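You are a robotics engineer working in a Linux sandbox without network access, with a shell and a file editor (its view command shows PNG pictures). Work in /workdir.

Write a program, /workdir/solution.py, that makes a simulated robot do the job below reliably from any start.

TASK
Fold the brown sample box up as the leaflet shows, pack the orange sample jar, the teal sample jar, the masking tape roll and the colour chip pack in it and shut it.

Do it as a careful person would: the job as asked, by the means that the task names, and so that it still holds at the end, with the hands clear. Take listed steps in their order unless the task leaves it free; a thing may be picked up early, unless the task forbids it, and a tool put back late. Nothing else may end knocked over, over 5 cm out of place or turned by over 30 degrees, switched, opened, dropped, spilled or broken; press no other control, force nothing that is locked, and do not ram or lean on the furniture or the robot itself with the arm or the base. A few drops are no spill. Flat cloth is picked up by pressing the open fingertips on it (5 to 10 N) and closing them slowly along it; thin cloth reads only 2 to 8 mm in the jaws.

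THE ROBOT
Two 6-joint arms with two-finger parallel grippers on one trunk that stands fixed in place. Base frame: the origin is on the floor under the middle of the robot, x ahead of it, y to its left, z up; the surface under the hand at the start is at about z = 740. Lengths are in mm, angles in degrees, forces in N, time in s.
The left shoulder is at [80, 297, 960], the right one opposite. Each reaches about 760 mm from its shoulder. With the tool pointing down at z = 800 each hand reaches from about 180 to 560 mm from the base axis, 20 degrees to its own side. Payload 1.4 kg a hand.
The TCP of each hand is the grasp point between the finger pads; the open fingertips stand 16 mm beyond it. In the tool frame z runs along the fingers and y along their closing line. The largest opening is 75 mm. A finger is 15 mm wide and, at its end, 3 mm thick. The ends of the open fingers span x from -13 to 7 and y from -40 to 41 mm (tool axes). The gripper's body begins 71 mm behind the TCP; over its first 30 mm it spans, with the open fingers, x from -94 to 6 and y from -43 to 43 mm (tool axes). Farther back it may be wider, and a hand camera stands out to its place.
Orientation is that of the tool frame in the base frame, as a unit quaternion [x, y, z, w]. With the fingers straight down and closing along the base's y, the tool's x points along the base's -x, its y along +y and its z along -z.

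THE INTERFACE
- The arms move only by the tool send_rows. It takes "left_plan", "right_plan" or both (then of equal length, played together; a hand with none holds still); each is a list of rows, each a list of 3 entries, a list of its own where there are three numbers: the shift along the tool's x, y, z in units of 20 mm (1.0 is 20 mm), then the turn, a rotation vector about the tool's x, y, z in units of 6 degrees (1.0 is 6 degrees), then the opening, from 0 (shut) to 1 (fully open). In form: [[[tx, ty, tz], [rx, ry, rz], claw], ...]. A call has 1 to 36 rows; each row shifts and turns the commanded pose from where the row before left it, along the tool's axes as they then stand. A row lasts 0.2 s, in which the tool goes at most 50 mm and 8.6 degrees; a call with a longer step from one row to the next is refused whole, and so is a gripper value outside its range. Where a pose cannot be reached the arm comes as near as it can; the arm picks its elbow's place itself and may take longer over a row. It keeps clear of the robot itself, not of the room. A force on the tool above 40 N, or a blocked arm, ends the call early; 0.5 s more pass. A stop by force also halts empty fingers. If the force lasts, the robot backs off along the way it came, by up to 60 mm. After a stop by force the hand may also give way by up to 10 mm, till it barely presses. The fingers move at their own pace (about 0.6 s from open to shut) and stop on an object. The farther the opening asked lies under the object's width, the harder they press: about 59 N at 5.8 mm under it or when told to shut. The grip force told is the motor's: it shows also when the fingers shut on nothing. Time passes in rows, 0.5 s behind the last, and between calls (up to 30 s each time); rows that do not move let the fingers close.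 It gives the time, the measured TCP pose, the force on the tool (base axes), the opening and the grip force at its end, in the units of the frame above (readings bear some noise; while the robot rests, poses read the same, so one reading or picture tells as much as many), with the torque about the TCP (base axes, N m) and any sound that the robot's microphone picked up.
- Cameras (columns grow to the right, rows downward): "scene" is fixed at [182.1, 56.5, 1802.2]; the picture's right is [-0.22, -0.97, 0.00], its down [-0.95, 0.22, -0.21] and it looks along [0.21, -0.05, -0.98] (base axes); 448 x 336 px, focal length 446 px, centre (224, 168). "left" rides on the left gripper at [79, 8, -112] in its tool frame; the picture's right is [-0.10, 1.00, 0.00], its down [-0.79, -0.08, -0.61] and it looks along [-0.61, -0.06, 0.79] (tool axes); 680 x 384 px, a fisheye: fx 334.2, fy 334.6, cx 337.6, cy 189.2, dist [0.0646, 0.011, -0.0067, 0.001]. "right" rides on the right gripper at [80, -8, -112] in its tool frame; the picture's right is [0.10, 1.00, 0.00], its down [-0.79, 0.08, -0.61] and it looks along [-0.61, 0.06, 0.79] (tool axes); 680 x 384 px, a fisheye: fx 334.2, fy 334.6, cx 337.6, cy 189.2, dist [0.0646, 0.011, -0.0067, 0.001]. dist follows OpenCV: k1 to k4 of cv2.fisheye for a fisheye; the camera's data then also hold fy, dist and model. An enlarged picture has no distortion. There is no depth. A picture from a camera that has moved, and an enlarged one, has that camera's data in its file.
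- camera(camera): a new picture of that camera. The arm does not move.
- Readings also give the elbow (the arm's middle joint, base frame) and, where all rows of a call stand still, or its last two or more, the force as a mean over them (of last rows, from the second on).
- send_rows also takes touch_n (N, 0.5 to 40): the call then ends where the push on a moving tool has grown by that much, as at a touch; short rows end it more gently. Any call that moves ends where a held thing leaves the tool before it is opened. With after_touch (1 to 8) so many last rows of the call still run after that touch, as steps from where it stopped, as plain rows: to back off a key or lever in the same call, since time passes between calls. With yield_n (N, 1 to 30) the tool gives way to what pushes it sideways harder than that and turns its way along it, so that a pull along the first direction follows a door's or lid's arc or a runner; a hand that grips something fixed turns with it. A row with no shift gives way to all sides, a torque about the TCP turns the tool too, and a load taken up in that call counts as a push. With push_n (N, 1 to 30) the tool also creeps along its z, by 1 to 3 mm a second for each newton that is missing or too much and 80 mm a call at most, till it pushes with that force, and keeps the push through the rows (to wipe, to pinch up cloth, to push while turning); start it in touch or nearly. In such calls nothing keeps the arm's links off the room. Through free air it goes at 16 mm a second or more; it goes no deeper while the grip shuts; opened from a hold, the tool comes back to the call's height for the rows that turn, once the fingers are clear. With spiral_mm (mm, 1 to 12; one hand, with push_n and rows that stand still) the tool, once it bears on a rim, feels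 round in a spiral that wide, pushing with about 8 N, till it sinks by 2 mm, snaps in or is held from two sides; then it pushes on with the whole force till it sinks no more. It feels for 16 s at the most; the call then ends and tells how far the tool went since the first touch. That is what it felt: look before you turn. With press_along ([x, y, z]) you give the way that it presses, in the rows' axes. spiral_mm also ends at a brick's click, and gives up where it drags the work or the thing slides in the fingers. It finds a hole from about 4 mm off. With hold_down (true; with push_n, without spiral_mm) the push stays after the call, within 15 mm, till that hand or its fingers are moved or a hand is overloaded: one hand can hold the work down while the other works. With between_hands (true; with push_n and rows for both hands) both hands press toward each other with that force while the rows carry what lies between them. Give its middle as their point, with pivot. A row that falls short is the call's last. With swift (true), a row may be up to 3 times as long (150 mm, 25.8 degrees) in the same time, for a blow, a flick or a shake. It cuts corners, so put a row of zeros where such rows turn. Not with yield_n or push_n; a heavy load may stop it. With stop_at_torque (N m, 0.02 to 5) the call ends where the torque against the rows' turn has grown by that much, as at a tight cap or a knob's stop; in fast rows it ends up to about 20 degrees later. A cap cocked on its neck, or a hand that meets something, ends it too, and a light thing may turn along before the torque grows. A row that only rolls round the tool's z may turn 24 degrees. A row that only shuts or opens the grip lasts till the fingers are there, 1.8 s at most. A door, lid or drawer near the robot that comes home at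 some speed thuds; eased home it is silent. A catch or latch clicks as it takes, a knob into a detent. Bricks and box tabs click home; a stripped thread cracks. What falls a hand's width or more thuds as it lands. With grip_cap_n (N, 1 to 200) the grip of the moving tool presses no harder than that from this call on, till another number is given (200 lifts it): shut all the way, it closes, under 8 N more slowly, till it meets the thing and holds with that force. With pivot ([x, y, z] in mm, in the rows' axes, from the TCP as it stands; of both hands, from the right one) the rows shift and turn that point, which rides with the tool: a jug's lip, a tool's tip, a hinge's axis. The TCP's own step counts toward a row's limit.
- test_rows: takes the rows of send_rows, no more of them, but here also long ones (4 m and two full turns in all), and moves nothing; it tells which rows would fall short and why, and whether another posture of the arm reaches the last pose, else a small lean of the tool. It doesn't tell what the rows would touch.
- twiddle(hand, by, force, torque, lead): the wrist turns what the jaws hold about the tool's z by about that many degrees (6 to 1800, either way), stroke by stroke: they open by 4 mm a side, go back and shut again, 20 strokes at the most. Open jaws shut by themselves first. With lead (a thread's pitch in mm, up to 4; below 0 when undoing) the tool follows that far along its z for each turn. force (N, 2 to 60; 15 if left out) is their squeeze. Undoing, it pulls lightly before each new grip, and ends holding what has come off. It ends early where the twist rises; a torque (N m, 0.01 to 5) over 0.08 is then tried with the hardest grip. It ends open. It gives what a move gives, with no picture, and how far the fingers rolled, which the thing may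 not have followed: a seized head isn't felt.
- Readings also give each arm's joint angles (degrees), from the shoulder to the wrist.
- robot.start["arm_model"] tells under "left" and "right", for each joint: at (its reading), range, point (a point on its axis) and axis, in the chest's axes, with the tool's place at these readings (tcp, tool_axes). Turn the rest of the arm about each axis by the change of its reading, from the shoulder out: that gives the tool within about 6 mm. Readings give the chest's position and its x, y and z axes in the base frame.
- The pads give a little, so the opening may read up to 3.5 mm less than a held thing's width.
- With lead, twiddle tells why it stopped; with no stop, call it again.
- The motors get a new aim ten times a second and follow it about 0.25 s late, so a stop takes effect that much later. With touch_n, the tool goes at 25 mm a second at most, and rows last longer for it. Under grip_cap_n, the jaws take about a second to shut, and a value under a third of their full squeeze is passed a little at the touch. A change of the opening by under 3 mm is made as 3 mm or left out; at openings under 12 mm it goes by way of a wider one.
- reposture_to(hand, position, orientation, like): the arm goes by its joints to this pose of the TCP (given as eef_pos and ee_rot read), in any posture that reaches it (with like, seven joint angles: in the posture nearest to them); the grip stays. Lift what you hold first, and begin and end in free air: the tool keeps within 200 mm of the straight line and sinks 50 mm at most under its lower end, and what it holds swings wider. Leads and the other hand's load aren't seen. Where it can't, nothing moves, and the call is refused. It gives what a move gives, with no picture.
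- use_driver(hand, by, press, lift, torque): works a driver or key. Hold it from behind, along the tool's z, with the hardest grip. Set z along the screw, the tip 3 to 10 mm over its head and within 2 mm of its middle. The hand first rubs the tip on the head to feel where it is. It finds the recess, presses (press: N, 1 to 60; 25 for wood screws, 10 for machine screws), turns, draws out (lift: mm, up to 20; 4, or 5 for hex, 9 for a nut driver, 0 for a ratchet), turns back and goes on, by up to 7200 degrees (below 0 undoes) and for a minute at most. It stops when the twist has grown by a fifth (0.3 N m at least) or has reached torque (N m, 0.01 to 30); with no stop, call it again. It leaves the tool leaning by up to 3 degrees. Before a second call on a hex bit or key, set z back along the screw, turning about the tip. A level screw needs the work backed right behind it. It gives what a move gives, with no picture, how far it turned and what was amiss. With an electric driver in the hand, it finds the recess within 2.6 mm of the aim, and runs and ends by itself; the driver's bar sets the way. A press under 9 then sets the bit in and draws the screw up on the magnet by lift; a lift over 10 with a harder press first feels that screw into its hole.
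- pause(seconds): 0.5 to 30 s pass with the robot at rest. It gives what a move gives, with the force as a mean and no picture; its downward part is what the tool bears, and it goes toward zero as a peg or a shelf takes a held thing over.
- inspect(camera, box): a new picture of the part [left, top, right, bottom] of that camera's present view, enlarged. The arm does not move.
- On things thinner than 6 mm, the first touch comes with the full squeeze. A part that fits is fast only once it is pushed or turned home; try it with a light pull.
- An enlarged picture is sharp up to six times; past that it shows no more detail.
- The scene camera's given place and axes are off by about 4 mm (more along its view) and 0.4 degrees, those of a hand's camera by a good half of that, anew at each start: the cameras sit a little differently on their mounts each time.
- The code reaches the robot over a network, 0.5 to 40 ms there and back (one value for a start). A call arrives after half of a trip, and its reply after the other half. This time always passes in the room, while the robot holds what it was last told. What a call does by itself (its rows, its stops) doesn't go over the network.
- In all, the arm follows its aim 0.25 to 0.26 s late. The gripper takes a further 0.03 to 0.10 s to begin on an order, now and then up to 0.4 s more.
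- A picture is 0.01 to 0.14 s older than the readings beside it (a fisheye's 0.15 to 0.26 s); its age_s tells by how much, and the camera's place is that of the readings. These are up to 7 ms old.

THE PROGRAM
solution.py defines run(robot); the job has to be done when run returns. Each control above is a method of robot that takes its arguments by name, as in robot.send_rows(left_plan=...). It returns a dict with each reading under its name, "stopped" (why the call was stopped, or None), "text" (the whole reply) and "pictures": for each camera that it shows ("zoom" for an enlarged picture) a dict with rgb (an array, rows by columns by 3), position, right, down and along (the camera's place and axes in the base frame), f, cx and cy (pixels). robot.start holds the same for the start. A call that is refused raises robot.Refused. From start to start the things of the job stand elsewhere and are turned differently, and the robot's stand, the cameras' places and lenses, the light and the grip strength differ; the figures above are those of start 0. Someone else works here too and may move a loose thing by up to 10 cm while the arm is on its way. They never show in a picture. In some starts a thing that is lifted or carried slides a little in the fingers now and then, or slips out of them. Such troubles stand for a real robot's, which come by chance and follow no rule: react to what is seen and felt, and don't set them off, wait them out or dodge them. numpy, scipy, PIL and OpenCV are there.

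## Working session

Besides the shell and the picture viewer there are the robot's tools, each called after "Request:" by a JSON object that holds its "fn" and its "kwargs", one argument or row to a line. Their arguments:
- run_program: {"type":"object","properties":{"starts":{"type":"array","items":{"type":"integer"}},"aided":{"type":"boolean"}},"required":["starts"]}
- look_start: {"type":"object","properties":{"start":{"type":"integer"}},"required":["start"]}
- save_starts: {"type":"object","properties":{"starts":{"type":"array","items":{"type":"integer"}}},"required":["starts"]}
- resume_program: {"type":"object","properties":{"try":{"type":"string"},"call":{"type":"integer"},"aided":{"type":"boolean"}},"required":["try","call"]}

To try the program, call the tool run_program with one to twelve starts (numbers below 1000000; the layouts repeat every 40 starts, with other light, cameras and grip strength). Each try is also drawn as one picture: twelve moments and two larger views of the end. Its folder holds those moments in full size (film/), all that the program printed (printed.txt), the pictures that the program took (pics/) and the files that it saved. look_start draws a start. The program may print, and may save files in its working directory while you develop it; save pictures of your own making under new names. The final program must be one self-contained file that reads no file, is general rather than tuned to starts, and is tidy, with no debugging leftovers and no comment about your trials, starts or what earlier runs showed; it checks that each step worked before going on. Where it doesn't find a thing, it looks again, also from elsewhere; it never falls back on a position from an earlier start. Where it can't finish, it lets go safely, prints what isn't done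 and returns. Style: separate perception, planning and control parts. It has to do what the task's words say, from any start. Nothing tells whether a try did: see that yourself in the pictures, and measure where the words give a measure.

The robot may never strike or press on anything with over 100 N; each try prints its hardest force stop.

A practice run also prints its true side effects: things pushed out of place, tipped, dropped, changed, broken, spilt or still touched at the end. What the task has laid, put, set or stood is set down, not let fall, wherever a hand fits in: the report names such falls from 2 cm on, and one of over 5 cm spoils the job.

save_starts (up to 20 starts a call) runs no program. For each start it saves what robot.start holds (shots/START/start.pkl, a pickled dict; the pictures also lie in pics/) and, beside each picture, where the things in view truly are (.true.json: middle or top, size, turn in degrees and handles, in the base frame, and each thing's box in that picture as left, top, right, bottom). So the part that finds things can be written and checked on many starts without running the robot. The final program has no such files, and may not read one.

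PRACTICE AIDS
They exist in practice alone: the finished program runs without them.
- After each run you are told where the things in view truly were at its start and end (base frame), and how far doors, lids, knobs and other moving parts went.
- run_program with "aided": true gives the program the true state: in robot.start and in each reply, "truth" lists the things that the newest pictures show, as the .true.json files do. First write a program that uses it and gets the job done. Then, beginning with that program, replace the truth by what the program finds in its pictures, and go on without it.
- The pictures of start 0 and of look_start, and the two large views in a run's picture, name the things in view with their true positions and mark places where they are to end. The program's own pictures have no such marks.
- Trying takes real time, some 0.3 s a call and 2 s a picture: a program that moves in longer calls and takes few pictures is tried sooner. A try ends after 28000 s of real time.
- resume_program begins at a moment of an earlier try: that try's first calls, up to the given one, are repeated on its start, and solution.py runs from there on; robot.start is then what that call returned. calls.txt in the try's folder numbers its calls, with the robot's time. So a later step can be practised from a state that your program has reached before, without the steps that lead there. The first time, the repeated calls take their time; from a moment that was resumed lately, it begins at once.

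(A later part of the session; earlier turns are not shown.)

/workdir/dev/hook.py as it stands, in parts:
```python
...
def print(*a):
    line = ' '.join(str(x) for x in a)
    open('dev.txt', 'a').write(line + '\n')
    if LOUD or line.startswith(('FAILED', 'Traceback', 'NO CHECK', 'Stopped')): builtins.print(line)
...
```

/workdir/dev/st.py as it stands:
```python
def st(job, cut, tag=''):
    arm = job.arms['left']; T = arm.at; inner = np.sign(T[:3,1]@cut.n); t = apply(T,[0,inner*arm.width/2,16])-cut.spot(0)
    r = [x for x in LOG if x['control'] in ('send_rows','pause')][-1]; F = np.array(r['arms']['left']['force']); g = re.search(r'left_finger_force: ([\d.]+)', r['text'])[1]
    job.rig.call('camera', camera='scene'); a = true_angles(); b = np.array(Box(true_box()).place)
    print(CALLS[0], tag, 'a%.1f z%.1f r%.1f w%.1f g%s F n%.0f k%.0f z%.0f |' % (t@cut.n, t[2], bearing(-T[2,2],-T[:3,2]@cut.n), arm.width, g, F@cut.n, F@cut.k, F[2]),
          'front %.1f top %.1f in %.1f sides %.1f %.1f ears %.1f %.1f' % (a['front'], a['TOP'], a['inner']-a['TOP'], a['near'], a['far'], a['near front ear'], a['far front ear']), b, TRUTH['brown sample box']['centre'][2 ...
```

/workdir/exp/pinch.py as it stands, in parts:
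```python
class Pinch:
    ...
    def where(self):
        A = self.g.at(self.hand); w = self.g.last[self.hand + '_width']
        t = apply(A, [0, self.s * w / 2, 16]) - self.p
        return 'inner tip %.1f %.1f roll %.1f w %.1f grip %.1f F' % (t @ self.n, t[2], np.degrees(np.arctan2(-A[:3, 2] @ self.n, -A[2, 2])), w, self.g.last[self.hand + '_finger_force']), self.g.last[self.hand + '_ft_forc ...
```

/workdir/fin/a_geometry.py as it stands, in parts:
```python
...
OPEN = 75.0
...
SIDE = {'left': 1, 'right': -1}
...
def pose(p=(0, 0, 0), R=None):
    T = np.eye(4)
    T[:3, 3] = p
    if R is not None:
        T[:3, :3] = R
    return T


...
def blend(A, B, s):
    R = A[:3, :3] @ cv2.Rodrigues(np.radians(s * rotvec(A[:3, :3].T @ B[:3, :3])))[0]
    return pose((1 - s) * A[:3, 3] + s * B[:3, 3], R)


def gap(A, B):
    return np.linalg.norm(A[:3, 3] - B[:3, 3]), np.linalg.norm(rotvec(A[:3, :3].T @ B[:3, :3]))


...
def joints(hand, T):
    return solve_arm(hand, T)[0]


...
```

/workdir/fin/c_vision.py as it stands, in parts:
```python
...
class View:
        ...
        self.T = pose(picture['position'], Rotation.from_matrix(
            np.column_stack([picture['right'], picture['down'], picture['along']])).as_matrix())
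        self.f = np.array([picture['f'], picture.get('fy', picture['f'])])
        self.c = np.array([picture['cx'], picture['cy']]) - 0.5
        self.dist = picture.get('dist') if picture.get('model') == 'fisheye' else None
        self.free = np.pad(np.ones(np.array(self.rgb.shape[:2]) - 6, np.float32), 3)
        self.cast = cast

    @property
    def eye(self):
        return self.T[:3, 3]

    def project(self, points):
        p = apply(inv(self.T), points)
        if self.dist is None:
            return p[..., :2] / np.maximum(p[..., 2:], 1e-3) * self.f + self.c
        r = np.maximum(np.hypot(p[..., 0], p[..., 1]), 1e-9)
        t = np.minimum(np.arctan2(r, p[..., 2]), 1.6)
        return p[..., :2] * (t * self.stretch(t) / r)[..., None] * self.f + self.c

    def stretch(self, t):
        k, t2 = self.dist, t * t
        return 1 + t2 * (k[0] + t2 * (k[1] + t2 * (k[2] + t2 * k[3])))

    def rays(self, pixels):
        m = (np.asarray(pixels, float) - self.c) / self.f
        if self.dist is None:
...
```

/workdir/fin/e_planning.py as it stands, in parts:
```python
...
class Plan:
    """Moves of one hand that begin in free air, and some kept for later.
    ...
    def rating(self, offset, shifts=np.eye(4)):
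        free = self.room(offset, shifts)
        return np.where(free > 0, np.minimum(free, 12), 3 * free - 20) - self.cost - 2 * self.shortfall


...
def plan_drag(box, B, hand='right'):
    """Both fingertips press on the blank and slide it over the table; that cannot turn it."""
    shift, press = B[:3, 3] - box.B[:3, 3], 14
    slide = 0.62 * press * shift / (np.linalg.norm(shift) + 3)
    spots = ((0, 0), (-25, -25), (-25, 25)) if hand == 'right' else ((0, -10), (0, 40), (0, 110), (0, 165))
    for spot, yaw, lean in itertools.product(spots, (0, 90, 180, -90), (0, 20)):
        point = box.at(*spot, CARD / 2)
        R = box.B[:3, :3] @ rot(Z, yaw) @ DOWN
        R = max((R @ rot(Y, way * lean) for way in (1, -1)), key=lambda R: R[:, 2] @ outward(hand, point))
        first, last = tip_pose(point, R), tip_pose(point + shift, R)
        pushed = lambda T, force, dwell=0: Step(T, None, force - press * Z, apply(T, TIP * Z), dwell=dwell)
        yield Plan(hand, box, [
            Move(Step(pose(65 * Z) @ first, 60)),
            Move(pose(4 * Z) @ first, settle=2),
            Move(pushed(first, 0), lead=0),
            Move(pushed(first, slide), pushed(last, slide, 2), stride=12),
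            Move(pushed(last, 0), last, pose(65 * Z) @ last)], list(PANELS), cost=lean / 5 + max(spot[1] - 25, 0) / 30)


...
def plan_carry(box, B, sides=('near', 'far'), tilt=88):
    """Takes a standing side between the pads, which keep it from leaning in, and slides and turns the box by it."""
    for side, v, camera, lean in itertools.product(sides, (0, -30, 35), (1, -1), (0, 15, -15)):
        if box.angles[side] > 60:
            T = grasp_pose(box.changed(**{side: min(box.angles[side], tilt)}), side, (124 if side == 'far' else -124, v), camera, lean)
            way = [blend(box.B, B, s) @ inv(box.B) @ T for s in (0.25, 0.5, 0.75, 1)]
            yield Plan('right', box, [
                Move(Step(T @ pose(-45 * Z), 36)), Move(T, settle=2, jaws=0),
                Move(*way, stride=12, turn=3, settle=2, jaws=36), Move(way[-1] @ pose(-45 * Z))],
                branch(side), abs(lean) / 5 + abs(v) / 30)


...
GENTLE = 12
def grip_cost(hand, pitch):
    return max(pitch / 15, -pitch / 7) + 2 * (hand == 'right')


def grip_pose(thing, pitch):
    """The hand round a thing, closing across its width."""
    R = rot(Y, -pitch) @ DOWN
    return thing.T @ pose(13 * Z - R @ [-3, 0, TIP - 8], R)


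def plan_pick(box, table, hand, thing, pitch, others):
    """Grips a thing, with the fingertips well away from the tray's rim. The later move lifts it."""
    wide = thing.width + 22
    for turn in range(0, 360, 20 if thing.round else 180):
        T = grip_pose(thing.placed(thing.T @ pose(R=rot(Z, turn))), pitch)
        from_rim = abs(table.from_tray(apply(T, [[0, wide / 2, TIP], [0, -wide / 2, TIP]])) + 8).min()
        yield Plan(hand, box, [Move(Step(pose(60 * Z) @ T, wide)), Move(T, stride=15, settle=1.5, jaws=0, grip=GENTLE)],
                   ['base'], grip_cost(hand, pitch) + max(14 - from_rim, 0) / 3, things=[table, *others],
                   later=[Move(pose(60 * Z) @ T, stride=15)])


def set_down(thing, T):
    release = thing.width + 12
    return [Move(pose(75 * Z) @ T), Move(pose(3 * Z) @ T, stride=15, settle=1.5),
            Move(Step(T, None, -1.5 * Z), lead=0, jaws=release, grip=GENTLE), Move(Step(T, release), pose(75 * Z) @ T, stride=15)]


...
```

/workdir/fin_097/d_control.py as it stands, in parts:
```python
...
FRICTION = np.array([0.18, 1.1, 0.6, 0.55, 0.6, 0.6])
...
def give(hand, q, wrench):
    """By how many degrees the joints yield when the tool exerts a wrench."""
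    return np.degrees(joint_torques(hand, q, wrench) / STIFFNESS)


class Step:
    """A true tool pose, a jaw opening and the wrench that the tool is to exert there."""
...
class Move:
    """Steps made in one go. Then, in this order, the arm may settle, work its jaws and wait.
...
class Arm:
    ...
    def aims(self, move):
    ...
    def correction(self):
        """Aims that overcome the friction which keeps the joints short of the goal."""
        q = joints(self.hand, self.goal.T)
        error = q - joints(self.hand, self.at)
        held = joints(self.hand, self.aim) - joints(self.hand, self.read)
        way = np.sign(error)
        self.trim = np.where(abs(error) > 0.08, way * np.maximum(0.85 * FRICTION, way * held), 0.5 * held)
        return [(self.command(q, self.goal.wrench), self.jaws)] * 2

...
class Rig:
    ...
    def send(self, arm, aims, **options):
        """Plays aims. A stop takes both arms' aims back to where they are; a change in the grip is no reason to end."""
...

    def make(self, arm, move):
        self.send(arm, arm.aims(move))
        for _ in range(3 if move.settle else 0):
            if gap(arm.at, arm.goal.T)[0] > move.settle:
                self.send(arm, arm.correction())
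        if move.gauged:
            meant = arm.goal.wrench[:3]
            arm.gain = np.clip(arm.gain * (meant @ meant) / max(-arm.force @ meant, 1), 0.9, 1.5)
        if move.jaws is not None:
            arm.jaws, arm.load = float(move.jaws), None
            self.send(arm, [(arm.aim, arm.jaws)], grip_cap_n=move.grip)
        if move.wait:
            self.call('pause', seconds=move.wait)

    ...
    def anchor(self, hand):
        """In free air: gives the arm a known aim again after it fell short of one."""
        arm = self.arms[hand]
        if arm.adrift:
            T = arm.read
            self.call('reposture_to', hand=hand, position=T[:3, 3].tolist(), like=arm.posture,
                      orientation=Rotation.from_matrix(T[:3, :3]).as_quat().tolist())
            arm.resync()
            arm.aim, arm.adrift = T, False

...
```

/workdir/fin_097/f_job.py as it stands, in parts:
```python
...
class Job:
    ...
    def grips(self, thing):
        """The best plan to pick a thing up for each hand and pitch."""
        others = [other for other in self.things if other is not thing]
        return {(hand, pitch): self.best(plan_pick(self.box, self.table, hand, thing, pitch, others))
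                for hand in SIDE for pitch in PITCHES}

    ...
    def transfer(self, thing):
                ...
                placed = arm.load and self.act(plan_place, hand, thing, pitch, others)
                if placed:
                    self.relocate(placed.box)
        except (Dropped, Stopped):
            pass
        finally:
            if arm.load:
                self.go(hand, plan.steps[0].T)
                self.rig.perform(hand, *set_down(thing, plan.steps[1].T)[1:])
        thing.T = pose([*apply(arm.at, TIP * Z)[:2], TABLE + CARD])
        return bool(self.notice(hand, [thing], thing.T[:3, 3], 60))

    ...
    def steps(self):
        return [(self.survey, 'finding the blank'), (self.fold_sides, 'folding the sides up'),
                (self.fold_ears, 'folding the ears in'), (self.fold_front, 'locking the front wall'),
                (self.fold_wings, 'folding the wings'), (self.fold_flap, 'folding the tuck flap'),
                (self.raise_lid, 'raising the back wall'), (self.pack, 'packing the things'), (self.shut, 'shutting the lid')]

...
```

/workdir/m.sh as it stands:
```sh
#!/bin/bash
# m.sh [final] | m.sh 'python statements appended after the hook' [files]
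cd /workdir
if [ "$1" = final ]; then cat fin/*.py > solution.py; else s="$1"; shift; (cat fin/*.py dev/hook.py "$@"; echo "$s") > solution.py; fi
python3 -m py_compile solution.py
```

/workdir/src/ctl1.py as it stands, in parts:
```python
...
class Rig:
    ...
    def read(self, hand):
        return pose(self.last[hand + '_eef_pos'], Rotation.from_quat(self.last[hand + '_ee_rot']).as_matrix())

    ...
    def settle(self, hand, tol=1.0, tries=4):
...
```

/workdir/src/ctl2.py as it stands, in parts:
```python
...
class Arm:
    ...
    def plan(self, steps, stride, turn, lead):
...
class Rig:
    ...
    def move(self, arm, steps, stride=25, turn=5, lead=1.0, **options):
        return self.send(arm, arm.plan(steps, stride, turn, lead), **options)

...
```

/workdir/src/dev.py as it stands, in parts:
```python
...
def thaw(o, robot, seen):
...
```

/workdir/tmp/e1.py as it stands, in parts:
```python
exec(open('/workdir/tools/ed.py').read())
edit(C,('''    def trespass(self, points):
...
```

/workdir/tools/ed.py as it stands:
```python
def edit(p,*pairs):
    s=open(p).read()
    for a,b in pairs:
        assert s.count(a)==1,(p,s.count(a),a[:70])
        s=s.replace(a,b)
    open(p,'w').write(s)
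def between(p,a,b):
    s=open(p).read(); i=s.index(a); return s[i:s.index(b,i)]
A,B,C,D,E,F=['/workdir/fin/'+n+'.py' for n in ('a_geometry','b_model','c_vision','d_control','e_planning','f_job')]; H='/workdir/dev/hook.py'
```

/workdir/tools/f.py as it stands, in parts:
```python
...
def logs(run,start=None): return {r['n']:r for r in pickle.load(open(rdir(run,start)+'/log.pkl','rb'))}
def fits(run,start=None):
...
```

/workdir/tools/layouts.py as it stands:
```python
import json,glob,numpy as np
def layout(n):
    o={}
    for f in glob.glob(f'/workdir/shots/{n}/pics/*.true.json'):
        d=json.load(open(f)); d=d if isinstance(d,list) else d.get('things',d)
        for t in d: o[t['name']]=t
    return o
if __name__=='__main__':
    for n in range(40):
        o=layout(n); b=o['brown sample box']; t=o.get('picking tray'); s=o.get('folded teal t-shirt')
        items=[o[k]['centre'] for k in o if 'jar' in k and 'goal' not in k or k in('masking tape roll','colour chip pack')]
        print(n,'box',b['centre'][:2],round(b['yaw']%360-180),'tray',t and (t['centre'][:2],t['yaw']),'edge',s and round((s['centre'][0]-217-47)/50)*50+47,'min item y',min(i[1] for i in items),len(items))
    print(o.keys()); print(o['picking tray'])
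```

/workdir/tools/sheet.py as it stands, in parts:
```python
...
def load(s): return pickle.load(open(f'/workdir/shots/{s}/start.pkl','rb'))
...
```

```bash
cd /workdir && cat > tmp/e2.py <<'E'
exec(open('/workdir/tools/ed.py').read())
edit(E,('''                Move(*way, stride=12, turn=3, settle=2, jaws=36), Move(way[-1] @ pose(-45 * Z))],''',
'''                Move(*way, stride=12, turn=3, settle=2), Move(way[-1], lead=0, jaws=36), Move(way[-1] @ pose(-45 * Z))],'''),
('''    wide = thing.width + 22
    for turn in range(0, 360, 20 if thing.round else 180):
        T = grip_pose(''','''    widest = min(thing.width + 32, OPEN)
    for wide, turn in itertools.product({widest, thing.width + 22}, range(0, 360, 20 if thing.round else 180)):
        T = grip_pose('''),
('''        yield Plan(hand, box, [Move(Step(pose(60 * Z) @ T, wide)), Move(T, stride=15, settle=1.5, jaws=0, grip=GENTLE)],
                   ['base'], grip_cost(hand, pitch) + max(14 - from_rim, 0) / 3, things=[table, *others],
                   later=[Move(pose(60 * Z) @ T, stride=15)])''',
'''        yield Plan(hand, box, [
            Move(Step(pose(60 * Z) @ T, wide)), Move(pose((thing.height + 2) * Z) @ T, stride=15, settle=2),
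            Move(T, stride=15, settle=1.5, jaws=0, grip=GENTLE)],
            ['base'], grip_cost(hand, pitch) + max(14 - from_rim, 0) / 3 + (widest - wide) / 5, things=[table, *others],
            later=[Move(pose(60 * Z) @ T, stride=15)])'''))
edit(F,('set_down(thing, plan.steps[1].T)','set_down(thing, plan.steps[2].T)'))
edit(D,('''        """Aims that overcome the friction which keeps the joints short of the goal."""
        q = joints(self.hand, self.goal.T)
        error = q - joints(self.hand, self.at)
        held = joints(self.hand, self.aim) - joints(self.hand, self.read)
        way = np.sign(error)
        self.trim = np.where(abs(error) > 0.08, way * np.maximum(0.85 * FRICTION, way * held), 0.5 * held)
''','''        """Aims that overcome the friction which keeps the joints short of the goal, and any sag beyond that."""
        q = joints(self.hand, self.goal.T)
        error = q - joints(self.hand, self.at)
        unloaded = self.standoff - give(self.hand, q, self.gain * self.goal.wrench)
        sag = unloaded - np.clip(unloaded, -1.15 * FRICTION, 1.15 * FRICTION)
        held, way = self.standoff - sag, np.sign(error)
        self.trim = sag + np.where(abs(error) > 0.08, way * np.maximum(0.85 * FRICTION, way * held), 0.5 * held)
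'''),
('''    @property
    def lag(self):''','''    @property
    def standoff(self):
        """By how many degrees the joints stand off their aim."""
        return joints(self.hand, self.aim) - joints(self.hand, self.read)

    @property
    def blocked(self):
        return np.linalg.norm(self.force + self.goal.wrench[:3]) > 15

    @property
    def lag(self):'''),
('''    def make(self, arm, move):
        self.send(arm, arm.aims(move))
        for _ in range(3 if move.settle else 0):
            if gap(arm.at, arm.goal.T)[0] > move.settle:
                self.send(arm, arm.correction())
''','''    def settle(self, arm, within):
        """Brings an arm near to its goal, or eases it off what blocks it."""
        for _ in range(3):
            if gap(arm.at, arm.goal.T)[0] > within and not arm.blocked:
                self.send(arm, arm.correction())
        if arm.blocked:
            self.send(arm, [(blend(arm.aim, arm.read, 0.5), arm.jaws)])

    def make(self, arm, move):
        self.send(arm, arm.aims(move))
        if move.settle:
            self.settle(arm, move.settle)
'''),
('''        """In free air: gives the arm a known aim again after it fell short of one."""
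        arm = self.arms[hand]
        if arm.adrift:''','''        """In free air: gives the arm a known aim again after it fell short of one, or if it stands far off it."""
        arm = self.arms[hand]
        if arm.adrift or np.any(abs(arm.standoff) > FRICTION + 2):'''))
E
python3 tmp/e2.py; cat tmp/st.py; cat tmp/h.py
```

```text
exec(open('/workdir/tools/f.py').read())
S=[]
for d in sorted(glob.glob('runs/09[57]_start*')):
    run,s=d[5:8],d[9:]
    L=logs(run,s); ns=sorted(L); job=ckjob(run,s)
    for hand in SIDE:
        cur=None
        for p,n,q in zip(ns,ns[1:],ns[2:]):
            a,b,c=(L[k]['arms'][hand] for k in (p,n,q))
            corr=L[n]['control']=='send_rows' and n==p+1 and np.allclose(a['goal'],b['goal']) and np.allclose(a['wrench'],b['wrench']) and not np.allclose(b['aim'],c['aim']) and 'stopped' not in L[n]['text'] and 'stopped' not in L[p]['text'] and L[n]['t']-L[p]['t']<1.15 and L[p]['control']=='send_rows'
            if corr:
                if cur is None: cur=dict(start=s,hand=hand,n=p,goal=a['goal'],at=[a['at']],read=[joints(hand,a['read'])],aim=[joints(hand,b['aim'])],F=[a['force']],w=a['width'],wrench=a['wrench'],q=joints(hand,a['goal'])-job.arms[hand].calibration.offset); S.append(cur)
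                cur['at'].append(b['at']); cur['read'].append(joints(hand,b['read'])); cur['aim'].append(joints(hand,c['aim'])); cur['F'].append(b['force'])
            else: cur=None
pickle.dump(S,open('tmp/settle.pkl','wb'))
for s in dict.fromkeys(x['start'] for x in S):
    for hand in ('right','left'):
        G=[[gap(T,x['goal'])[0] for T in x['at']] for x in S if x['start']==s and x['hand']==hand and not x['wrench'].any() and not 1<x['w']<4]
        if G: print(s,hand,len(G),'first %.1f last %.1f max last %.1f'%(np.mean([g[0] for g in G]),np.mean([g[-1] for g in G]),max(g[-1] for g in G)),'n>4:',sum(g[-1]>4 for g in G),end='   ')
    print()
exec(open('/workdir/tools/f.py').read())
run,s,a,b=sys.argv[1],sys.argv[2],int(sys.argv[3]),int(sys.argv[4]); hand=sys.argv[5] if len(sys.argv)>5 else 'right'
L=logs(run,'start'+s); ns=sorted(L); prev=None
for n,m in zip(ns,ns[1:]):
    x=L[n]['arms'][hand]; r=joints(hand,x['read'])
    if a<=n<=b and L[n]['control'] not in('pause','camera'):
        A=L[m]['arms'][hand]['aim']
        print(n,L[n]['control'][:5],'q',r.round()[:4],'held',(joints(hand,A)-r),'cart',A[:3,3]-x['read'][:3,3],'W%.0f'%np.linalg.norm(x['wrench'][:3]),'F',np.round(x['force']),[l[:50] for l in L[n]['text'].split('\n') if 'stopped' in l or 'reach' in l])
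```

```bash
cd /workdir && cat > tmp/bl.py <<'E'
exec(open('/workdir/tools/f.py').read())
S=pickle.load(open('tmp/settle.pkl','rb'))
n=0
for x in S:
    f=[np.linalg.norm(np.array(F)+x['wrench'][:3]) for F in x['F']]
    if max(f)>14: print(x['start'],x['hand'],x['n'],'w',x['w'],'W',x['wrench'][:3],'F',np.array(f),'gap',np.array([gap(T,x['goal'])[0] for T in x['at']]))
print(len(S))
for d in sorted(glob.glob('runs/097_start*')):
    L=logs('097',d[9:]); ns=sorted(L); c={'left':[0,0],'right':[0,0]}
    for n,m in zip(ns,ns[1:]):
        if L[m]['control']=='camera':
            for h in SIDE:
                x=L[n]['arms'][h]
                if not x['wrench'].any():
                    c[h][0]+=1; c[h][1]+=int(np.any(abs(joints(h,x['aim'])-joints(h,x['read']))>FRICTION+2))
    print(d,c)
E
python3 tmp/bl.py
```

```text
start62 left 855 w 60.1 W [0. 0. 0.] F [10.2 16.4 14.5 11.1] gap [5.7 4.2 4.4 4.3]
start62 right 427 w 0.0 W [ -0.  -0. -25.] F [23.  4.] gap [3.5 4.3]
start65 right 759 w 74.9 W [ 0.6  1.6 -3.3] F [12.5 25.6] gap [16.6 15.9]
start65 right 794 w 74.9 W [ 0.4  1.6 -3.3] F [12.5 25.7 33.9] gap [18.2 18.  16.6]
start65 right 827 w 74.9 W [ 0.3  1.6 -3.3] F [10.5 22.  32. ] gap [19.3 19.2 17.9]
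start65 right 878 w 74.9 W [ 0.4  1.6 -3.3] F [13.1 24.9] gap [19.9 20.3]
start65 right 910 w 74.9 W [ 0.3  1.6 -3.3] F [11.7 23.4 33.9] gap [18.1 16.3 15.4]
start65 right 947 w 74.9 W [ 0.3  1.6 -3.3] F [ 9.5 22.1 30.1] gap [18.5 18.3 18.5]
start65 right 993 w 74.9 W [ 0.5  1.6 -3.3] F [11.  25.  32.5] gap [16.4 16.5 15.9]
start65 right 1026 w 74.9 W [ 0.4  1.6 -3.3] F [11.6 21.7 28.3 32.2] gap [18.8 20.3 23.7 18. ]
start65 right 1096 w 74.9 W [ 0.4  1.6 -3.3] F [13.9 22.5 31.9] gap [17.6 14.8 13.6]
start65 right 1132 w 74.9 W [ 0.4  1.6 -3.3] F [11.5 25.2 32.9] gap [16.9 17.1 15.8]
start65 right 1181 w 74.9 W [ 0.4  1.6 -3.3] F [12.9 24.3] gap [18.6 17. ]
start65 right 1213 w 74.9 W [ 0.3  1.6 -3.3] F [ 9.9 23.3 31.2] gap [16.9 17.4 16.1]
start65 right 1246 w 74.9 W [ 0.2  1.6 -3.3] F [ 9.8 22.6 30.4 35.2] gap [18.5 18.6 17.7 10.8]
start65 right 1317 w 74.9 W [ 0.4  1.6 -3.3] F [11.4 25.2 35.1] gap [17.3 15.6 11.8]
start65 right 1350 w 74.9 W [ 0.4  1.6 -3.3] F [12.8 23.2 33.6] gap [18.5 17.2 13.9]
start68 right 723 w 0.0 W [ -0.  -0. -25.] F [23.9  1.6] gap [2.7 4.5]
start74 left 831 w 60.0 W [0. 0. 0.] F [12.7 22.2 29.5 35.5] gap [6.7 6.4 5.7 5.3]
start74 right 395 w 0.0 W [ -0.  -0. -25.] F [23.6  4.5] gap [3.2 4.5]
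start74 right 424 w 0.0 W [ -0.  -0. -32.] F [30.   3.9] gap [ 4.5 19.2]
start120 left 810 w 59.8 W [0. 0. 0.] F [12.6 17.5 20.2 26.2] gap [4.2 4.  3.7 3.6]
start120 right 186 w 2.1 W [0. 0. 0.] F [ 8.  10.4 16.5 18.1] gap [14.8 12.6 11.5 10.8]
start124 left 870 w 60.4 W [0. 0. 0.] F [ 8.9 16.4 12.7 10.3] gap [7.7 4.  5.3 4.6]
start124 right 405 w 0.0 W [ -0.  -0. -25.] F [22.7  5.1] gap [4.1 4.9]
start127 left 847 w 60.1 W [0. 0. 0.] F [ 8.5 12.2 16.1 19.2] gap [5.3 3.4 2.5 2. ]
start129 left 834 w 60.0 W [0. 0. 0.] F [11.6 15.7 19.2 21.8] gap [4.5 3.9 3.8 3.3]
start137 left 842 w 59.7 W [0. 0. 0.] F [ 8.4  8.7 11.4 15.4] gap [4.3 2.9 2.6 2.5]
1254
runs/097_start120 {'left': [116, 0], 'right': [121, 2]}
runs/097_start121 {'left': [120, 0], 'right': [123, 0]}
runs/097_start123 {'left': [114, 0], 'right': [119, 0]}
runs/097_start124 {'left': [124, 3], 'right': [127, 0]}
runs/097_start127 {'left': [124, 1], 'right': [127, 0]}
runs/097_start128 {'left': [118, 0], 'right': [121, 0]}
runs/097_start129 {'left': [118, 2], 'right': [121, 0]}
runs/097_start130 {'left': [115, 0], 'right': [118, 0]}
runs/097_start132 {'left': [129, 1], 'right': [132, 0]}
runs/097_start137 {'left': [128, 0], 'right': [131, 3]}
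runs/097_start140 {'left': [148, 0], 'right': [147, 0]}
runs/097_start157 {'left': [180, 1], 'right': [183, 0]}
```

```bash
cd /workdir && ./m.sh "STOP=None" && cp -r fin fin_098 && cat > tmp/pk.py <<'E'
exec(open('/workdir/tools/f.py').read())
for s in ('130','121','137','128'):
    fs=sorted(glob.glob(f'/workdir/runs/097_start{s}/ck_*.pkl'),key=lambda f:float(f.split('ck_')[1].split('_')[0]))
    job=[thaw(o[0],None,{}) for o in (pickle.load(open(f,'rb')) for f in fs) if o[3]==7][0]
    first={}
    for f in fits('097','start'+s):
        if f['kind']=='thing' and f['fit'][0]>0.55: first.setdefault(f['args'][0].name,f['fit'][1])
    for t in job.things: t.T=first[t.name]
    for t in job.things:
        t0=time.time(); g=job.grips(t)
        k=max(g,key=lambda k:job.rating(g[k]))
        print(s,t.name,k,'%.1f'%job.rating(g[k]),g[k].steps[0].jaws,'t%.1f'%(time.time()-t0))
        t.T=job.box.B@pose([*t.spot,1.5])
E
python3 tmp/pk.py
```

```text
130 orange sample jar ('left', 0) 12.0 71 t1.1
130 teal sample jar ('left', 0) 12.0 71 t1.1
130 masking tape roll ('left', 20) 10.7 75.0 t0.5
130 colour chip pack ('left', 32) 8.8 68 t0.1
121 orange sample jar ('left', 0) 12.0 71 t1.1
121 teal sample jar ('left', 0) 12.0 71 t1.1
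121 masking tape roll ('left', 0) 12.0 75.0 t0.5
121 colour chip pack ('left', 0) 9.5 68 t0.1
137 orange sample jar ('left', 0) 11.5 71 t1.1
137 teal sample jar ('left', 0) 12.0 71 t1.1
137 masking tape roll ('left', 0) 12.0 75.0 t0.5
137 colour chip pack ('left', 0) 12.0 68 t0.1
128 orange sample jar ('left', 0) 12.0 71 t1.1
128 teal sample jar ('left', 0) 12.0 71 t1.1
128 masking tape roll ('left', 0) 12.0 75.0 t0.5
128 colour chip pack ('left', 0) 10.5 68 t0.1
```

Request:
{"fn": "run_program", "kwargs": {
  "starts": [180,197,160,174,190,193,198,183,186,173,188,163],
  "aided": true
}}

```text
start 180: the program ran to its end; ended at 1758 s after 870 calls; force stops 0; side effects: none; picture: runs/098_start180/film.png
truly, at the start (base frame, mm): brown sample box middle [290.0, -302.0, 741.0], turned -159.0 degrees; orange sample jar middle [326.0, 49.0, 759.0], turned -74.0 degrees; brown sample box inside top [290.0, -303.0, 743.0], turned -159.0 degrees; teal sample jar middle [346.0, -24.0, 759.0], turned -74.0 degrees; masking tape roll middle [413.0, 71.0, 753.0], turned -164.0 degrees; colour chip pack middle [433.0, -2.0, 753.0], turned -74.0 degrees; folded teal t-shirt middle [364.0, 278.0, 792.0], turned -90.0 degrees; brown sample box left front ear middle [360.0, -155.0, 741.0], turned to -0.0 degrees (shut 90.0, open 0.0); brown sample box front wall middle [250.0, -196.0, 741.0], turned to -0.0 degrees (shut 90.0, open 0.0); brown sample box left side middle [400.0, -260.0, 741.0], turned to 0.0 degrees (shut 90.0, open 0.0); folded teal t-shirt middle [377.0, 277.0, 771.0], turned -89.0 degrees; brown sample box wall top middle [239.0, -168.0, 741.0], turned to 0.0 degrees (shut 90.0, open 0.0); brown sample box inner wall middle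 [229.0, -140.0, 741.0], turned to 0.0 degrees (shut 90.0, open 0.0); folded teal t-shirt middle [368.0, 280.0, 750.0], turned -91.0 degrees; brown sample box left back ear middle [440.0, -365.0, 741.0], turned to 0.0 degrees (shut 90.0, open 0.0); brown sample box back wall middle [330.0, -408.0, 741.0], turned to -0.0 degrees (shut 90.0, open 0.0)
truly, at the end (base frame, mm): brown sample box middle [419.0, -245.0, 741.0], turned 178.0 degrees; orange sample jar middle [427.0, -291.0, 758.0], turned -58.0 degrees; brown sample box inside top [419.0, -247.0, 743.0], turned 178.0 degrees; teal sample jar middle [368.0, -289.0, 758.0], turned -97.0 degrees; masking tape roll middle [449.0, -223.0, 752.0], turned 173.0 degrees; colour chip pack middle [382.0, -220.0, 752.0], turned -152.0 degrees; folded teal t-shirt middle [364.0, 278.0, 792.0], turned -90.0 degrees; folded teal t-shirt middle [377.0, 277.0, 771.0], turned -89.0 degrees; folded teal t-shirt middle [368.0, 280.0, 750.0], turned -91.0 degrees; brown sample box right back ear middle [354.0, -326.0, 768.0], turned to 89.5 degrees (shut 90.0, open 0.0); brown sample box back wall middle [416.0, -332.0, 768.0], turned to 87.7 degrees (shut 90.0, open 0.0); sanding block middle [307.0, -775.0, 758.0], turned -90.0 degrees; brown sample box right lid wing middle [333.0, -246.0, 770.0], turned to 92.7 degrees (shut 90.0, open 0.0); brown sample box right side middle [328.0, -241.0, 768.0], turned to 89.7 degrees (shut 90.0, open 0.0); brown sample box lid middle [419.0, -252.0, 791.0], turned to 94.6 degrees (shut 90.0, open 0.0); mini roller sleeve middle [217.0, -821.0, 770.0], turned 180.0 degrees
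truly, parts that move: brown sample box left front ear turns from 90 (shut) to 0 (open) degrees: -0 at the start, -27.8 to 146.3 on the way, 89.6 at the end; brown sample box front wall turns from 90 (shut) to 0 (open) degrees: -0 at the start, -0.2 to 90.6 on the way, 89.5 at the end; brown sample box left side turns from 90 (shut) to 0 (open) degrees: 0 at the start, 0 to 148.1 on the way, 89.7 at the end; brown sample box wall top turns from 90 (shut) to 0 (open) degrees: 0 at the start, -0.4 to 94.5 on the way, 92.4 at the end; brown sample box inner wall turns from 90 (shut) to 0 (open) degrees: 0 at the start, 0 to 107.7 on the way, 86.9 at the end; brown sample box left back ear turns from 90 (shut) to 0 (open) degrees: 0 at the start, -27.8 to 142.3 on the way, 89.5 at the end; brown sample box back wall turns from 90 (shut) to 0 (open) degrees: -0 at the start, -0.5 to 90.5 on the way, 87.7 at the end; brown sample box right side turns from 90 (shut) to 0 (open) degrees: 0 at the start, 0 to 148.4 on the way, 89.7 at the end

start 197: the program ran to its end; ended at 1992 s after 972 calls; force stops 0; side effects: none; picture: runs/098_start197/film.png
truly, at the start (base frame, mm): brown sample box middle [344.0, -171.0, 741.0], turned -146.0 degrees; orange sample jar middle [354.0, 176.0, 759.0], turned -86.0 degrees; brown sample box inside top [345.0, -173.0, 743.0], turned -146.0 degrees; teal sample jar middle [359.0, 101.0, 759.0], turned -86.0 degrees; masking tape roll middle [444.0, 181.0, 753.0], turned -176.0 degrees; colour chip pack middle [449.0, 105.0, 753.0], turned -86.0 degrees; brown sample box front wall middle [281.0, -77.0, 741.0], turned to -0.0 degrees (shut 90.0, open 0.0); brown sample box right side middle [246.0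, -237.0, 741.0], turned to -0.0 degrees (shut 90.0, open 0.0); picking tray middle [404.0, 142.0, 747.0], turned -86.0 degrees; brown sample box wall top middle [264.0, -52.0, 741.0], turned to 0.0 degrees (shut 90.0, open 0.0); brown sample box right front ear middle [183.0, -143.0, 741.0], turned to -0.0 degrees (shut 90.0, open 0.0); brown sample box inner wall middle [248.0, -28.0, 741.0], turned to 0.0 degrees (shut 90.0, open 0.0); brown sample box left side middle [442.0, -105.0, 742.0], turned to 0.0 degrees (shut 90.0, open 0.0); brown sample box back wall middle [407.0, -265.0, 741.0], turned to 0.0 degrees (shut 90.0, open 0.0); brown sample box left front ear middle [379.0, -12.0, 742.0], turned to -0.0 degrees (shut 90.0, open 0.0); brown sample box right back ear middle [308.0, -330.0, 741.0], turned to 0.0 degrees (shut 90.0, open 0.0)
truly, at the end (base frame, mm): brown sample box middle [405.0, -140.0, 741.0], turned 178.0 degrees; orange sample jar middle [412.0, -189.0, 758.0], turned -169.0 degrees; brown sample box inside top [405.0, -142.0, 743.0], turned 178.0 degrees; teal sample jar middle [358.0, -182.0, 758.0], turned -169.0 degrees; masking tape roll middle [443.0, -125.0, 752.0], turned -180.0 degrees; colour chip pack middle [368.0, -118.0, 752.0], turned -151.0 degrees; folded teal t-shirt middle [364.0, 378.0, 792.0], turned -90.0 degrees; folded teal t-shirt middle [377.0, 377.0, 771.0], turned -89.0 degrees; folded teal t-shirt middle [368.0, 380.0, 750.0], turned -91.0 degrees; sanding block middle [307.0, -675.0, 758.0], turned -90.0 degrees; mini roller sleeve middle [217.0, -721.0, 770.0], turned 180.0 degrees; stencil brush middle [217.0, -779.0, 781.0], turned 180.0 degrees; brown sample box right back ear middle [340.0, -221.0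, 768.0], turned to 89.7 degrees (shut 90.0, open 0.0); brown sample box back wall middle [402.0, -228.0, 768.0], turned to 87.8 degrees (shut 90.0, open 0.0); pink tape roll middle [217.0, -846.0, 749.0], turned 180.0 degrees; picking tray middle [408.0, 143.0, 747.0], turned -87.0 degrees
truly, parts that move: brown sample box front wall turns from 90 (shut) to 0 (open) degrees: -0 at the start, -0.1 to 90.5 on the way, 89.5 at the end; brown sample box right side turns from 90 (shut) to 0 (open) degrees: -0 at the start, -0 to 146.9 on the way, 89.7 at the end; brown sample box wall top turns from 90 (shut) to 0 (open) degrees: 0 at the start, -0.4 to 87.6 on the way, 84 at the end; brown sample box right front ear turns from 90 (shut) to 0 (open) degrees: -0 at the start, -27.9 to 146.2 on the way, 89.6 at the end; brown sample box inner wall turns from 90 (shut) to 0 (open) degrees: 0 at the start, 0 to 125 on the way, 95.2 at the end; brown sample box left side turns from 90 (shut) to 0 (open) degrees: 0 at the start, 0 to 148 on the way, 89.7 at the end; brown sample box back wall turns from 90 (shut) to 0 (open) degrees: 0 at the start, -0.9 to 90.5 on the way, 87.8 at the end; brown sample box left front ear turns from 90 (shut) to 0 (open) degrees: -0 at the start, -33.4 to 145.4 on the way, 89.6 at the end

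start 160: the program ran to its end; ended at 1877 s after 899 calls; force stops 0; side effects: none; picture: runs/098_start160/film.png
truly, at the start (base frame, mm): brown sample box middle [478.0, -85.0, 741.0], turned -155.0 degrees; orange sample jar middle [434.0, 301.0, 759.0], turned -90.0 degrees; brown sample box inside top [479.0, -87.0, 743.0], turned -155.0 degrees; teal sample jar middle [434.0, 225.0, 759.0], turned -90.0 degrees; masking tape roll middle [524.0, 299.0, 753.0], turned -180.0 degrees; colour chip pack middle [524.0, 223.0, 753.0], turned -90.0 degrees; brown sample box right front ear middle [324.0, -32.0, 741.0], turned to 0.0 degrees (shut 90.0, open 0.0); brown sample box right side middle [371.0, -135.0, 741.0], turned to -0.0 degrees (shut 90.0, open 0.0); brown sample box front wall middle [431.0, 18.0, 741.0], turned to 0.0 degrees (shut 90.0, open 0.0); brown sample box wall top middle [418.0, 45.0, 741.0], turned to 0.0 degrees (shut 90.0, open 0.0); picking tray middle [482.0, 263.0, 747.0], turned -90.0 degrees; brown sample box inner wall middle [406.0, 72.0, 741.0], turned to 0.0 degrees (shut 90.0, open 0.0); folded teal t-shirt middle [414.0, 478.0, 792.0], turned -90.0 degrees; folded teal t-shirt middle [427.0, 477.0, 771.0], turned -89.0 degrees; brown sample box right back ear middle [418.0, -237.0, 741.0], turned to -0.0 degrees (shut 90.0, open 0.0); folded teal t-shirt middle [418.0, 480.0, 750.0], turned -91.0 degrees
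truly, at the end (base frame, mm): brown sample box middle [366.0, -100.0, 741.0], turned -176.0 degrees; orange sample jar middle [381.0, -145.0, 758.0], turned 154.0 degrees; brown sample box inside top [366.0, -102.0, 743.0], turned -176.0 degrees; teal sample jar middle [324.0, -142.0, 758.0], turned 52.0 degrees; masking tape roll middle [406.0, -68.0, 752.0], turned 146.0 degrees; colour chip pack middle [324.0, -80.0, 752.0], turned -85.0 degrees; folded teal t-shirt middle [414.0, 478.0, 792.0], turned -90.0 degrees; mini roller sleeve middle [267.0, -621.0, 770.0], turned 180.0 degrees; stencil brush middle [267.0, -679.0, 781.0], turned 180.0 degrees; folded teal t-shirt middle [427.0, 477.0, 771.0], turned -89.0 degrees; sanding block middle [357.0, -575.0, 758.0], turned -90.0 degrees; folded teal t-shirt middle [418.0, 480.0, 750.0], turned -91.0 degrees; pink tape roll middle [267.0, -746.0, 749.0], turned 180.0 degrees; picking tray middle [482.0, 263.0, 747.0], turned -90.0 degrees; green tape roll middle [267.0, -829.0, 749.0], turned 180.0 degrees; wooden caddy middle [478.0, -775.0, 775.0], turned -90.0 degrees
truly, parts that move: brown sample box right front ear turns from 90 (shut) to 0 (open) degrees: 0 at the start, -44.9 to 146.7 on the way, 89.6 at the end; brown sample box right side turns from 90 (shut) to 0 (open) degrees: -0 at the start, -0 to 152.9 on the way, 89.7 at the end; brown sample box front wall turns from 90 (shut) to 0 (open) degrees: 0 at the start, -0.1 to 90.8 on the way, 89.5 at the end; brown sample box wall top turns from 90 (shut) to 0 (open) degrees: 0 at the start, -0.4 to 93.5 on the way, 91.2 at the end; brown sample box inner wall turns from 90 (shut) to 0 (open) degrees: 0 at the start, 0 to 105 on the way, 88.1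 at the end; brown sample box right back ear turns from 90 (shut) to 0 (open) degrees: -0 at the start, -45.3 to 146.6 on the way, 89.5 at the end; brown sample box back wall turns from 90 (shut) to 0 (open) degrees: -0 at the start, -0.9 to 90.5 on the way, 87.8 at the end; brown sample box right lid wing turns from 90 (shut) to 0 (open) degrees: 0 at the start, 0 to 153.4 on the way, 90.7 at the end

start 174: the program ran to its end; ended at 2096 s after 1006 calls; force stops 0; side effects: none; picture: runs/098_start174/film.png
truly, at the start (base frame, mm): brown sample box middle [449.0, -163.0, 741.0], turned -159.0 degrees; orange sample jar middle [467.0, 205.0, 759.0], turned -99.0 degrees; brown sample box inside top [450.0, -165.0, 743.0], turned -159.0 degrees; teal sample jar middle [455.0, 130.0, 759.0], turned -99.0 degrees; masking tape roll middle [556.0, 189.0, 753.0], turned 171.0 degrees; colour chip pack middle [544.0, 114.0, 753.0], turned -99.0 degrees; brown sample box right front ear middle [299.0, -101.0, 741.0], turned to -0.0 degrees (shut 90.0, open 0.0); brown sample box inner wall middle [387.0, -2.0, 741.0], turned to 0.0 degrees (shut 90.0, open 0.0); brown sample box wall top middle [398.0, -29.0, 741.0], turned to 0.0 degrees (shut 90.0, open 0.0); brown sample box front wall middle [408.0, -57.0, 741.0], turned to -0.0 degrees (shut 90.0, open 0.0); brown sample box right side middle [339.0, -206.0, 741.0], turned to -0.0 degrees (shut 90.0, open 0.0); folded teal t-shirt middle [464.0, 428.0, 792.0], turned -90.0 degrees; folded teal t-shirt middle [477.0, 427.0, 771.0], turned -89.0 degrees; folded teal t-shirt middle [468.0, 430.0, 750.0], turned -91.0 degrees; brown sample box left front ear middle [519.0, -15.0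, 741.0], turned to -0.0 degrees (shut 90.0, open 0.0); brown sample box right back ear middle [380.0, -311.0, 741.0], turned to 0.0 degrees (shut 90.0, open 0.0)
truly, at the end (base frame, mm): brown sample box middle [414.0, -107.0, 741.0], turned -176.0 degrees; orange sample jar middle [428.0, -153.0, 758.0], turned -155.0 degrees; teal sample jar middle [371.0, -152.0, 758.0], turned 60.0 degrees; masking tape roll middle [458.0, -84.0, 752.0], turned 155.0 degrees; colour chip pack middle [374.0, -83.0, 752.0], turned -146.0 degrees; folded teal t-shirt middle [464.0, 428.0, 792.0], turned -90.0 degrees; mini roller sleeve middle [317.0, -671.0, 770.0], turned 180.0 degrees; folded teal t-shirt middle [477.0, 427.0, 771.0], turned -89.0 degrees; sanding block middle [407.0, -625.0, 758.0], turned -90.0 degrees; folded teal t-shirt middle [468.0, 430.0, 750.0], turned -91.0 degrees; stencil brush middle [317.0, -729.0, 781.0], turned 180.0 degrees; pink tape roll middle [317.0, -796.0, 749.0], turned 180.0 degrees; brown sample box right back ear middle [357.0, -194.0, 768.0], turned to 89.5 degrees (shut 90.0, open 0.0); brown sample box back wall middle [419.0, -195.0, 768.0], turned to 87.8 degrees (shut 90.0, open 0.0)
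truly, parts that move: brown sample box right front ear turns from 90 (shut) to 0 (open) degrees: -0 at the start, -62.1 to 143.1 on the way, 89.6 at the end; brown sample box inner wall turns from 90 (shut) to 0 (open) degrees: 0 at the start, 0 to 124.3 on the way, 93.7 at the end; brown sample box wall top turns from 90 (shut) to 0 (open) degrees: 0 at the start, -0.4 to 89 on the way, 85.5 at the end; brown sample box front wall turns from 90 (shut) to 0 (open) degrees: -0 at the start, -0.3 to 90.6 on the way, 89.5 at the end; brown sample box right side turns from 90 (shut) to 0 (open) degrees: -0 at the start, -0 to 155.9 on the way, 89.7 at the end; brown sample box left front ear turns from 90 (shut) to 0 (open) degrees: -0 at the start, -27.8 to 145.5 on the way, 89.6 at the end; brown sample box right back ear turns from 90 (shut) to 0 (open) degrees: 0 at the start, -62 to 147.4 on the way, 89.5 at the end; brown sample box back wall turns from 90 (shut) to 0 (open) degrees: -0 at the start, -1 to 90.5 on the way, 87.8 at the end

start 190: the program ran to its end; ended at 1869 s after 910 calls; force stops 1, the hardest at 40 N; side effects: none; picture: runs/098_start190/film.png
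truly, at the start (base frame, mm): brown sample box middle [528.0, -240.0, 741.0], turned 157.0 degrees; orange sample jar middle [539.0, 129.0, 759.0], turned -119.0 degrees; brown sample box inside top [527.0, -241.0, 743.0], turned 157.0 degrees; teal sample jar middle [502.0, 63.0, 759.0], turned -119.0 degrees; masking tape roll middle [617.0, 85.0, 753.0], turned 151.0 degrees; colour chip pack middle [581.0, 18.0, 753.0], turned -119.0 degrees; brown sample box right side middle [419.0, -193.0, 741.0], turned to 0.0 degrees (shut 90.0, open 0.0); brown sample box right back ear middle [375.0, -297.0, 741.0], turned to 0.0 degrees (shut 90.0, open 0.0); brown sample box right front ear middle [464.0, -90.0, 741.0], turned to -0.0 degrees (shut 90.0, open 0.0); folded teal t-shirt middle [514.0, 328.0, 792.0], turned -90.0 degrees; folded teal t-shirt middle [527.0, 327.0, 771.0], turned -89.0 degrees; folded teal t-shirt middle [518.0, 330.0, 750.0], turned -91.0 degrees; brown sample box right lid wing middle [340.0, -404.0, 741.0], turned to 0.0 degrees (shut 90.0, open 0.0); brown sample box back wall middle [483.0, -344.0, 741.0], turned to -0.0 degrees (shut 90.0, open 0.0); brown sample box front wall middle [573.0, -136.0, 741.0], turned to -0.0 degrees (shut 90.0, open 0.0); brown sample box wall top middle [584.0, -108.0, 741.0], turned to -0.0 degrees (shut 90.0, open 0.0)
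truly, at the end (base frame, mm): brown sample box middle [410.0, -154.0, 741.0], turned 175.0 degrees; orange sample jar middle [418.0, -201.0, 758.0], turned 176.0 degrees; brown sample box inside top [410.0, -155.0, 743.0], turned 175.0 degrees; teal sample jar middle [356.0, -194.0, 758.0], turned -163.0 degrees; masking tape roll middle [448.0, -131.0, 752.0], turned 167.0 degrees; colour chip pack middle [373.0, -131.0, 752.0], turned 168.0 degrees; folded teal t-shirt middle [514.0, 328.0, 792.0], turned -90.0 degrees; mini roller sleeve middle [367.0, -771.0, 770.0], turned 180.0 degrees; folded teal t-shirt middle [527.0, 327.0, 771.0], turned -89.0 degrees; folded teal t-shirt middle [518.0, 330.0, 750.0], turned -91.0 degrees; sanding block middle [457.0, -725.0, 758.0], turned -90.0 degrees; brown sample box right back ear middle [341.0, -232.0, 768.0], turned to 89.5 degrees (shut 90.0, open 0.0); brown sample box back wall middle [403.0, -241.0, 768.0], turned to 87.7 degrees (shut 90.0, open 0.0); stencil brush middle [367.0, -829.0, 781.0], turned 180.0 degrees; brown sample box left back ear middle [465.0, -242.0, 768.0], turned to 89.5 degrees (shut 90.0, open 0.0); brown sample box right lid wing middle [324.0, -151.0, 770.0], turned to 92.1 degrees (shut 90.0, open 0.0)
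truly, parts that move: brown sample box right side turns from 90 (shut) to 0 (open) degrees: 0 at the start, 0 to 150.3 on the way, 89.7 at the end; brown sample box right back ear turns from 90 (shut) to 0 (open) degrees: 0 at the start, -37.3 to 146.4 on the way, 89.5 at the end; brown sample box right front ear turns from 90 (shut) to 0 (open) degrees: -0 at the start, -37 to 147.2 on the way, 89.6 at the end; brown sample box right lid wing turns from 90 (shut) to 0 (open) degrees: 0 at the start, 0 to 155.6 on the way, 92.1 at the end; brown sample box back wall turns from 90 (shut) to 0 (open) degrees: -0 at the start, -1.4 to 90.5 on the way, 87.7 at the end; brown sample box front wall turns from 90 (shut) to 0 (open) degrees: -0 at the start, -0.3 to 90.6 on the way, 89.5 at the end; brown sample box wall top turns from 90 (shut) to 0 (open) degrees: -0 at the start, -0.6 to 97.7 on the way, 92.7 at the end; brown sample box lid turns from 90 (shut) to 0 (open) degrees: 0 at the start, -0.3 to 94.6 on the way, 94.6 at the end

start 193: the program ran to its end; ended at 1695 s after 808 calls; force stops 0; side effects: none; picture: runs/098_start193/film.png
truly, at the start (base frame, mm): brown sample box middle [386.0, -114.0, 741.0], turned -167.0 degrees; orange sample jar middle [391.0, 246.0, 759.0], turned -73.0 degrees; brown sample box inside top [387.0, -116.0, 743.0], turned -167.0 degrees; teal sample jar middle [412.0, 173.0, 759.0], turned -73.0 degrees; masking tape roll middle [477.0, 270.0, 753.0], turned -163.0 degrees; colour chip pack middle [499.0, 197.0, 753.0], turned -73.0 degrees; brown sample box right front ear middle [245.0, -32.0, 741.0], turned to -0.0 degrees (shut 90.0, open 0.0); brown sample box front wall middle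 [360.0, -4.0, 741.0], turned to -0.0 degrees (shut 90.0, open 0.0); brown sample box wall top middle [353.0, 25.0, 741.0], turned to 0.0 degrees (shut 90.0, open 0.0); brown sample box right side middle [271.0, -142.0, 741.0], turned to -0.0 degrees (shut 90.0, open 0.0); brown sample box inner wall middle [346.0, 54.0, 741.0], turned to 0.0 degrees (shut 90.0, open 0.0); picking tray middle [448.0, 223.0, 747.0], turned -73.0 degrees; brown sample box left front ear middle [475.0, 23.0, 741.0], turned to -0.0 degrees (shut 90.0, open 0.0); brown sample box right back ear middle [298.0, -251.0, 741.0], turned to 0.0 degrees (shut 90.0, open 0.0); brown sample box left side middle [501.0, -87.0, 741.0], turned to 0.0 degrees (shut 90.0, open 0.0); brown sample box back wall middle [413.0, -224.0, 741.0], turned to -0.0 degrees (shut 90.0, open 0.0)
truly, at the end (base frame, mm): brown sample box middle [377.0, -81.0, 741.0], turned -168.0 degrees; orange sample jar middle [397.0, -125.0, 758.0], turned 158.0 degrees; brown sample box inside top [377.0, -83.0, 743.0], turned -168.0 degrees; teal sample jar middle [341.0, -128.0, 758.0], turned 76.0 degrees; masking tape roll middle [409.0, -50.0, 752.0], turned 7.0 degrees; colour chip pack middle [338.0, -68.0, 752.0], turned -138.0 degrees; folded teal t-shirt middle [414.0, 478.0, 792.0], turned -90.0 degrees; mini roller sleeve middle [267.0, -621.0, 770.0], turned -180.0 degrees; folded teal t-shirt middle [427.0, 477.0, 771.0], turned -89.0 degrees; stencil brush middle [267.0, -679.0, 781.0], turned -180.0 degrees; sanding block middle [357.0, -575.0, 758.0], turned -90.0 degrees; folded teal t-shirt middle [418.0, 480.0, 750.0], turned -91.0 degrees; pink tape roll middle [267.0, -746.0, 749.0], turned -180.0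 degrees; picking tray middle [447.0, 223.0, 747.0], turned -73.0 degrees; green tape roll middle [267.0, -829.0, 749.0], turned -180.0 degrees; wooden caddy middle [478.0, -775.0, 775.0], turned -90.0 degrees
truly, parts that move: brown sample box right front ear turns from 90 (shut) to 0 (open) degrees: -0 at the start, -23.3 to 146.3 on the way, 89.6 at the end; brown sample box front wall turns from 90 (shut) to 0 (open) degrees: -0 at the start, -0.1 to 90.8 on the way, 89.5 at the end; brown sample box wall top turns from 90 (shut) to 0 (open) degrees: 0 at the start, -0.3 to 91.4 on the way, 88 at the end; brown sample box right side turns from 90 (shut) to 0 (open) degrees: -0 at the start, -0 to 146.3 on the way, 89.7 at the end; brown sample box inner wall turns from 90 (shut) to 0 (open) degrees: 0 at the start, 0 to 117.5 on the way, 91.2 at the end; brown sample box left front ear turns from 90 (shut) to 0 (open) degrees: -0 at the start, -27.8 to 144.8 on the way, 89.6 at the end; brown sample box right back ear turns from 90 (shut) to 0 (open) degrees: 0 at the start, -23.6 to 147.7 on the way, 89.5 at the end; brown sample box left side turns from 90 (shut) to 0 (open) degrees: 0 at the start, 0 to 147.6 on the way, 89.7 at the end

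start 198: the program ran to its end; ended at 1899 s after 928 calls; force stops 1, the hardest at 40 N; side effects: none; picture: runs/098_start198/film.png
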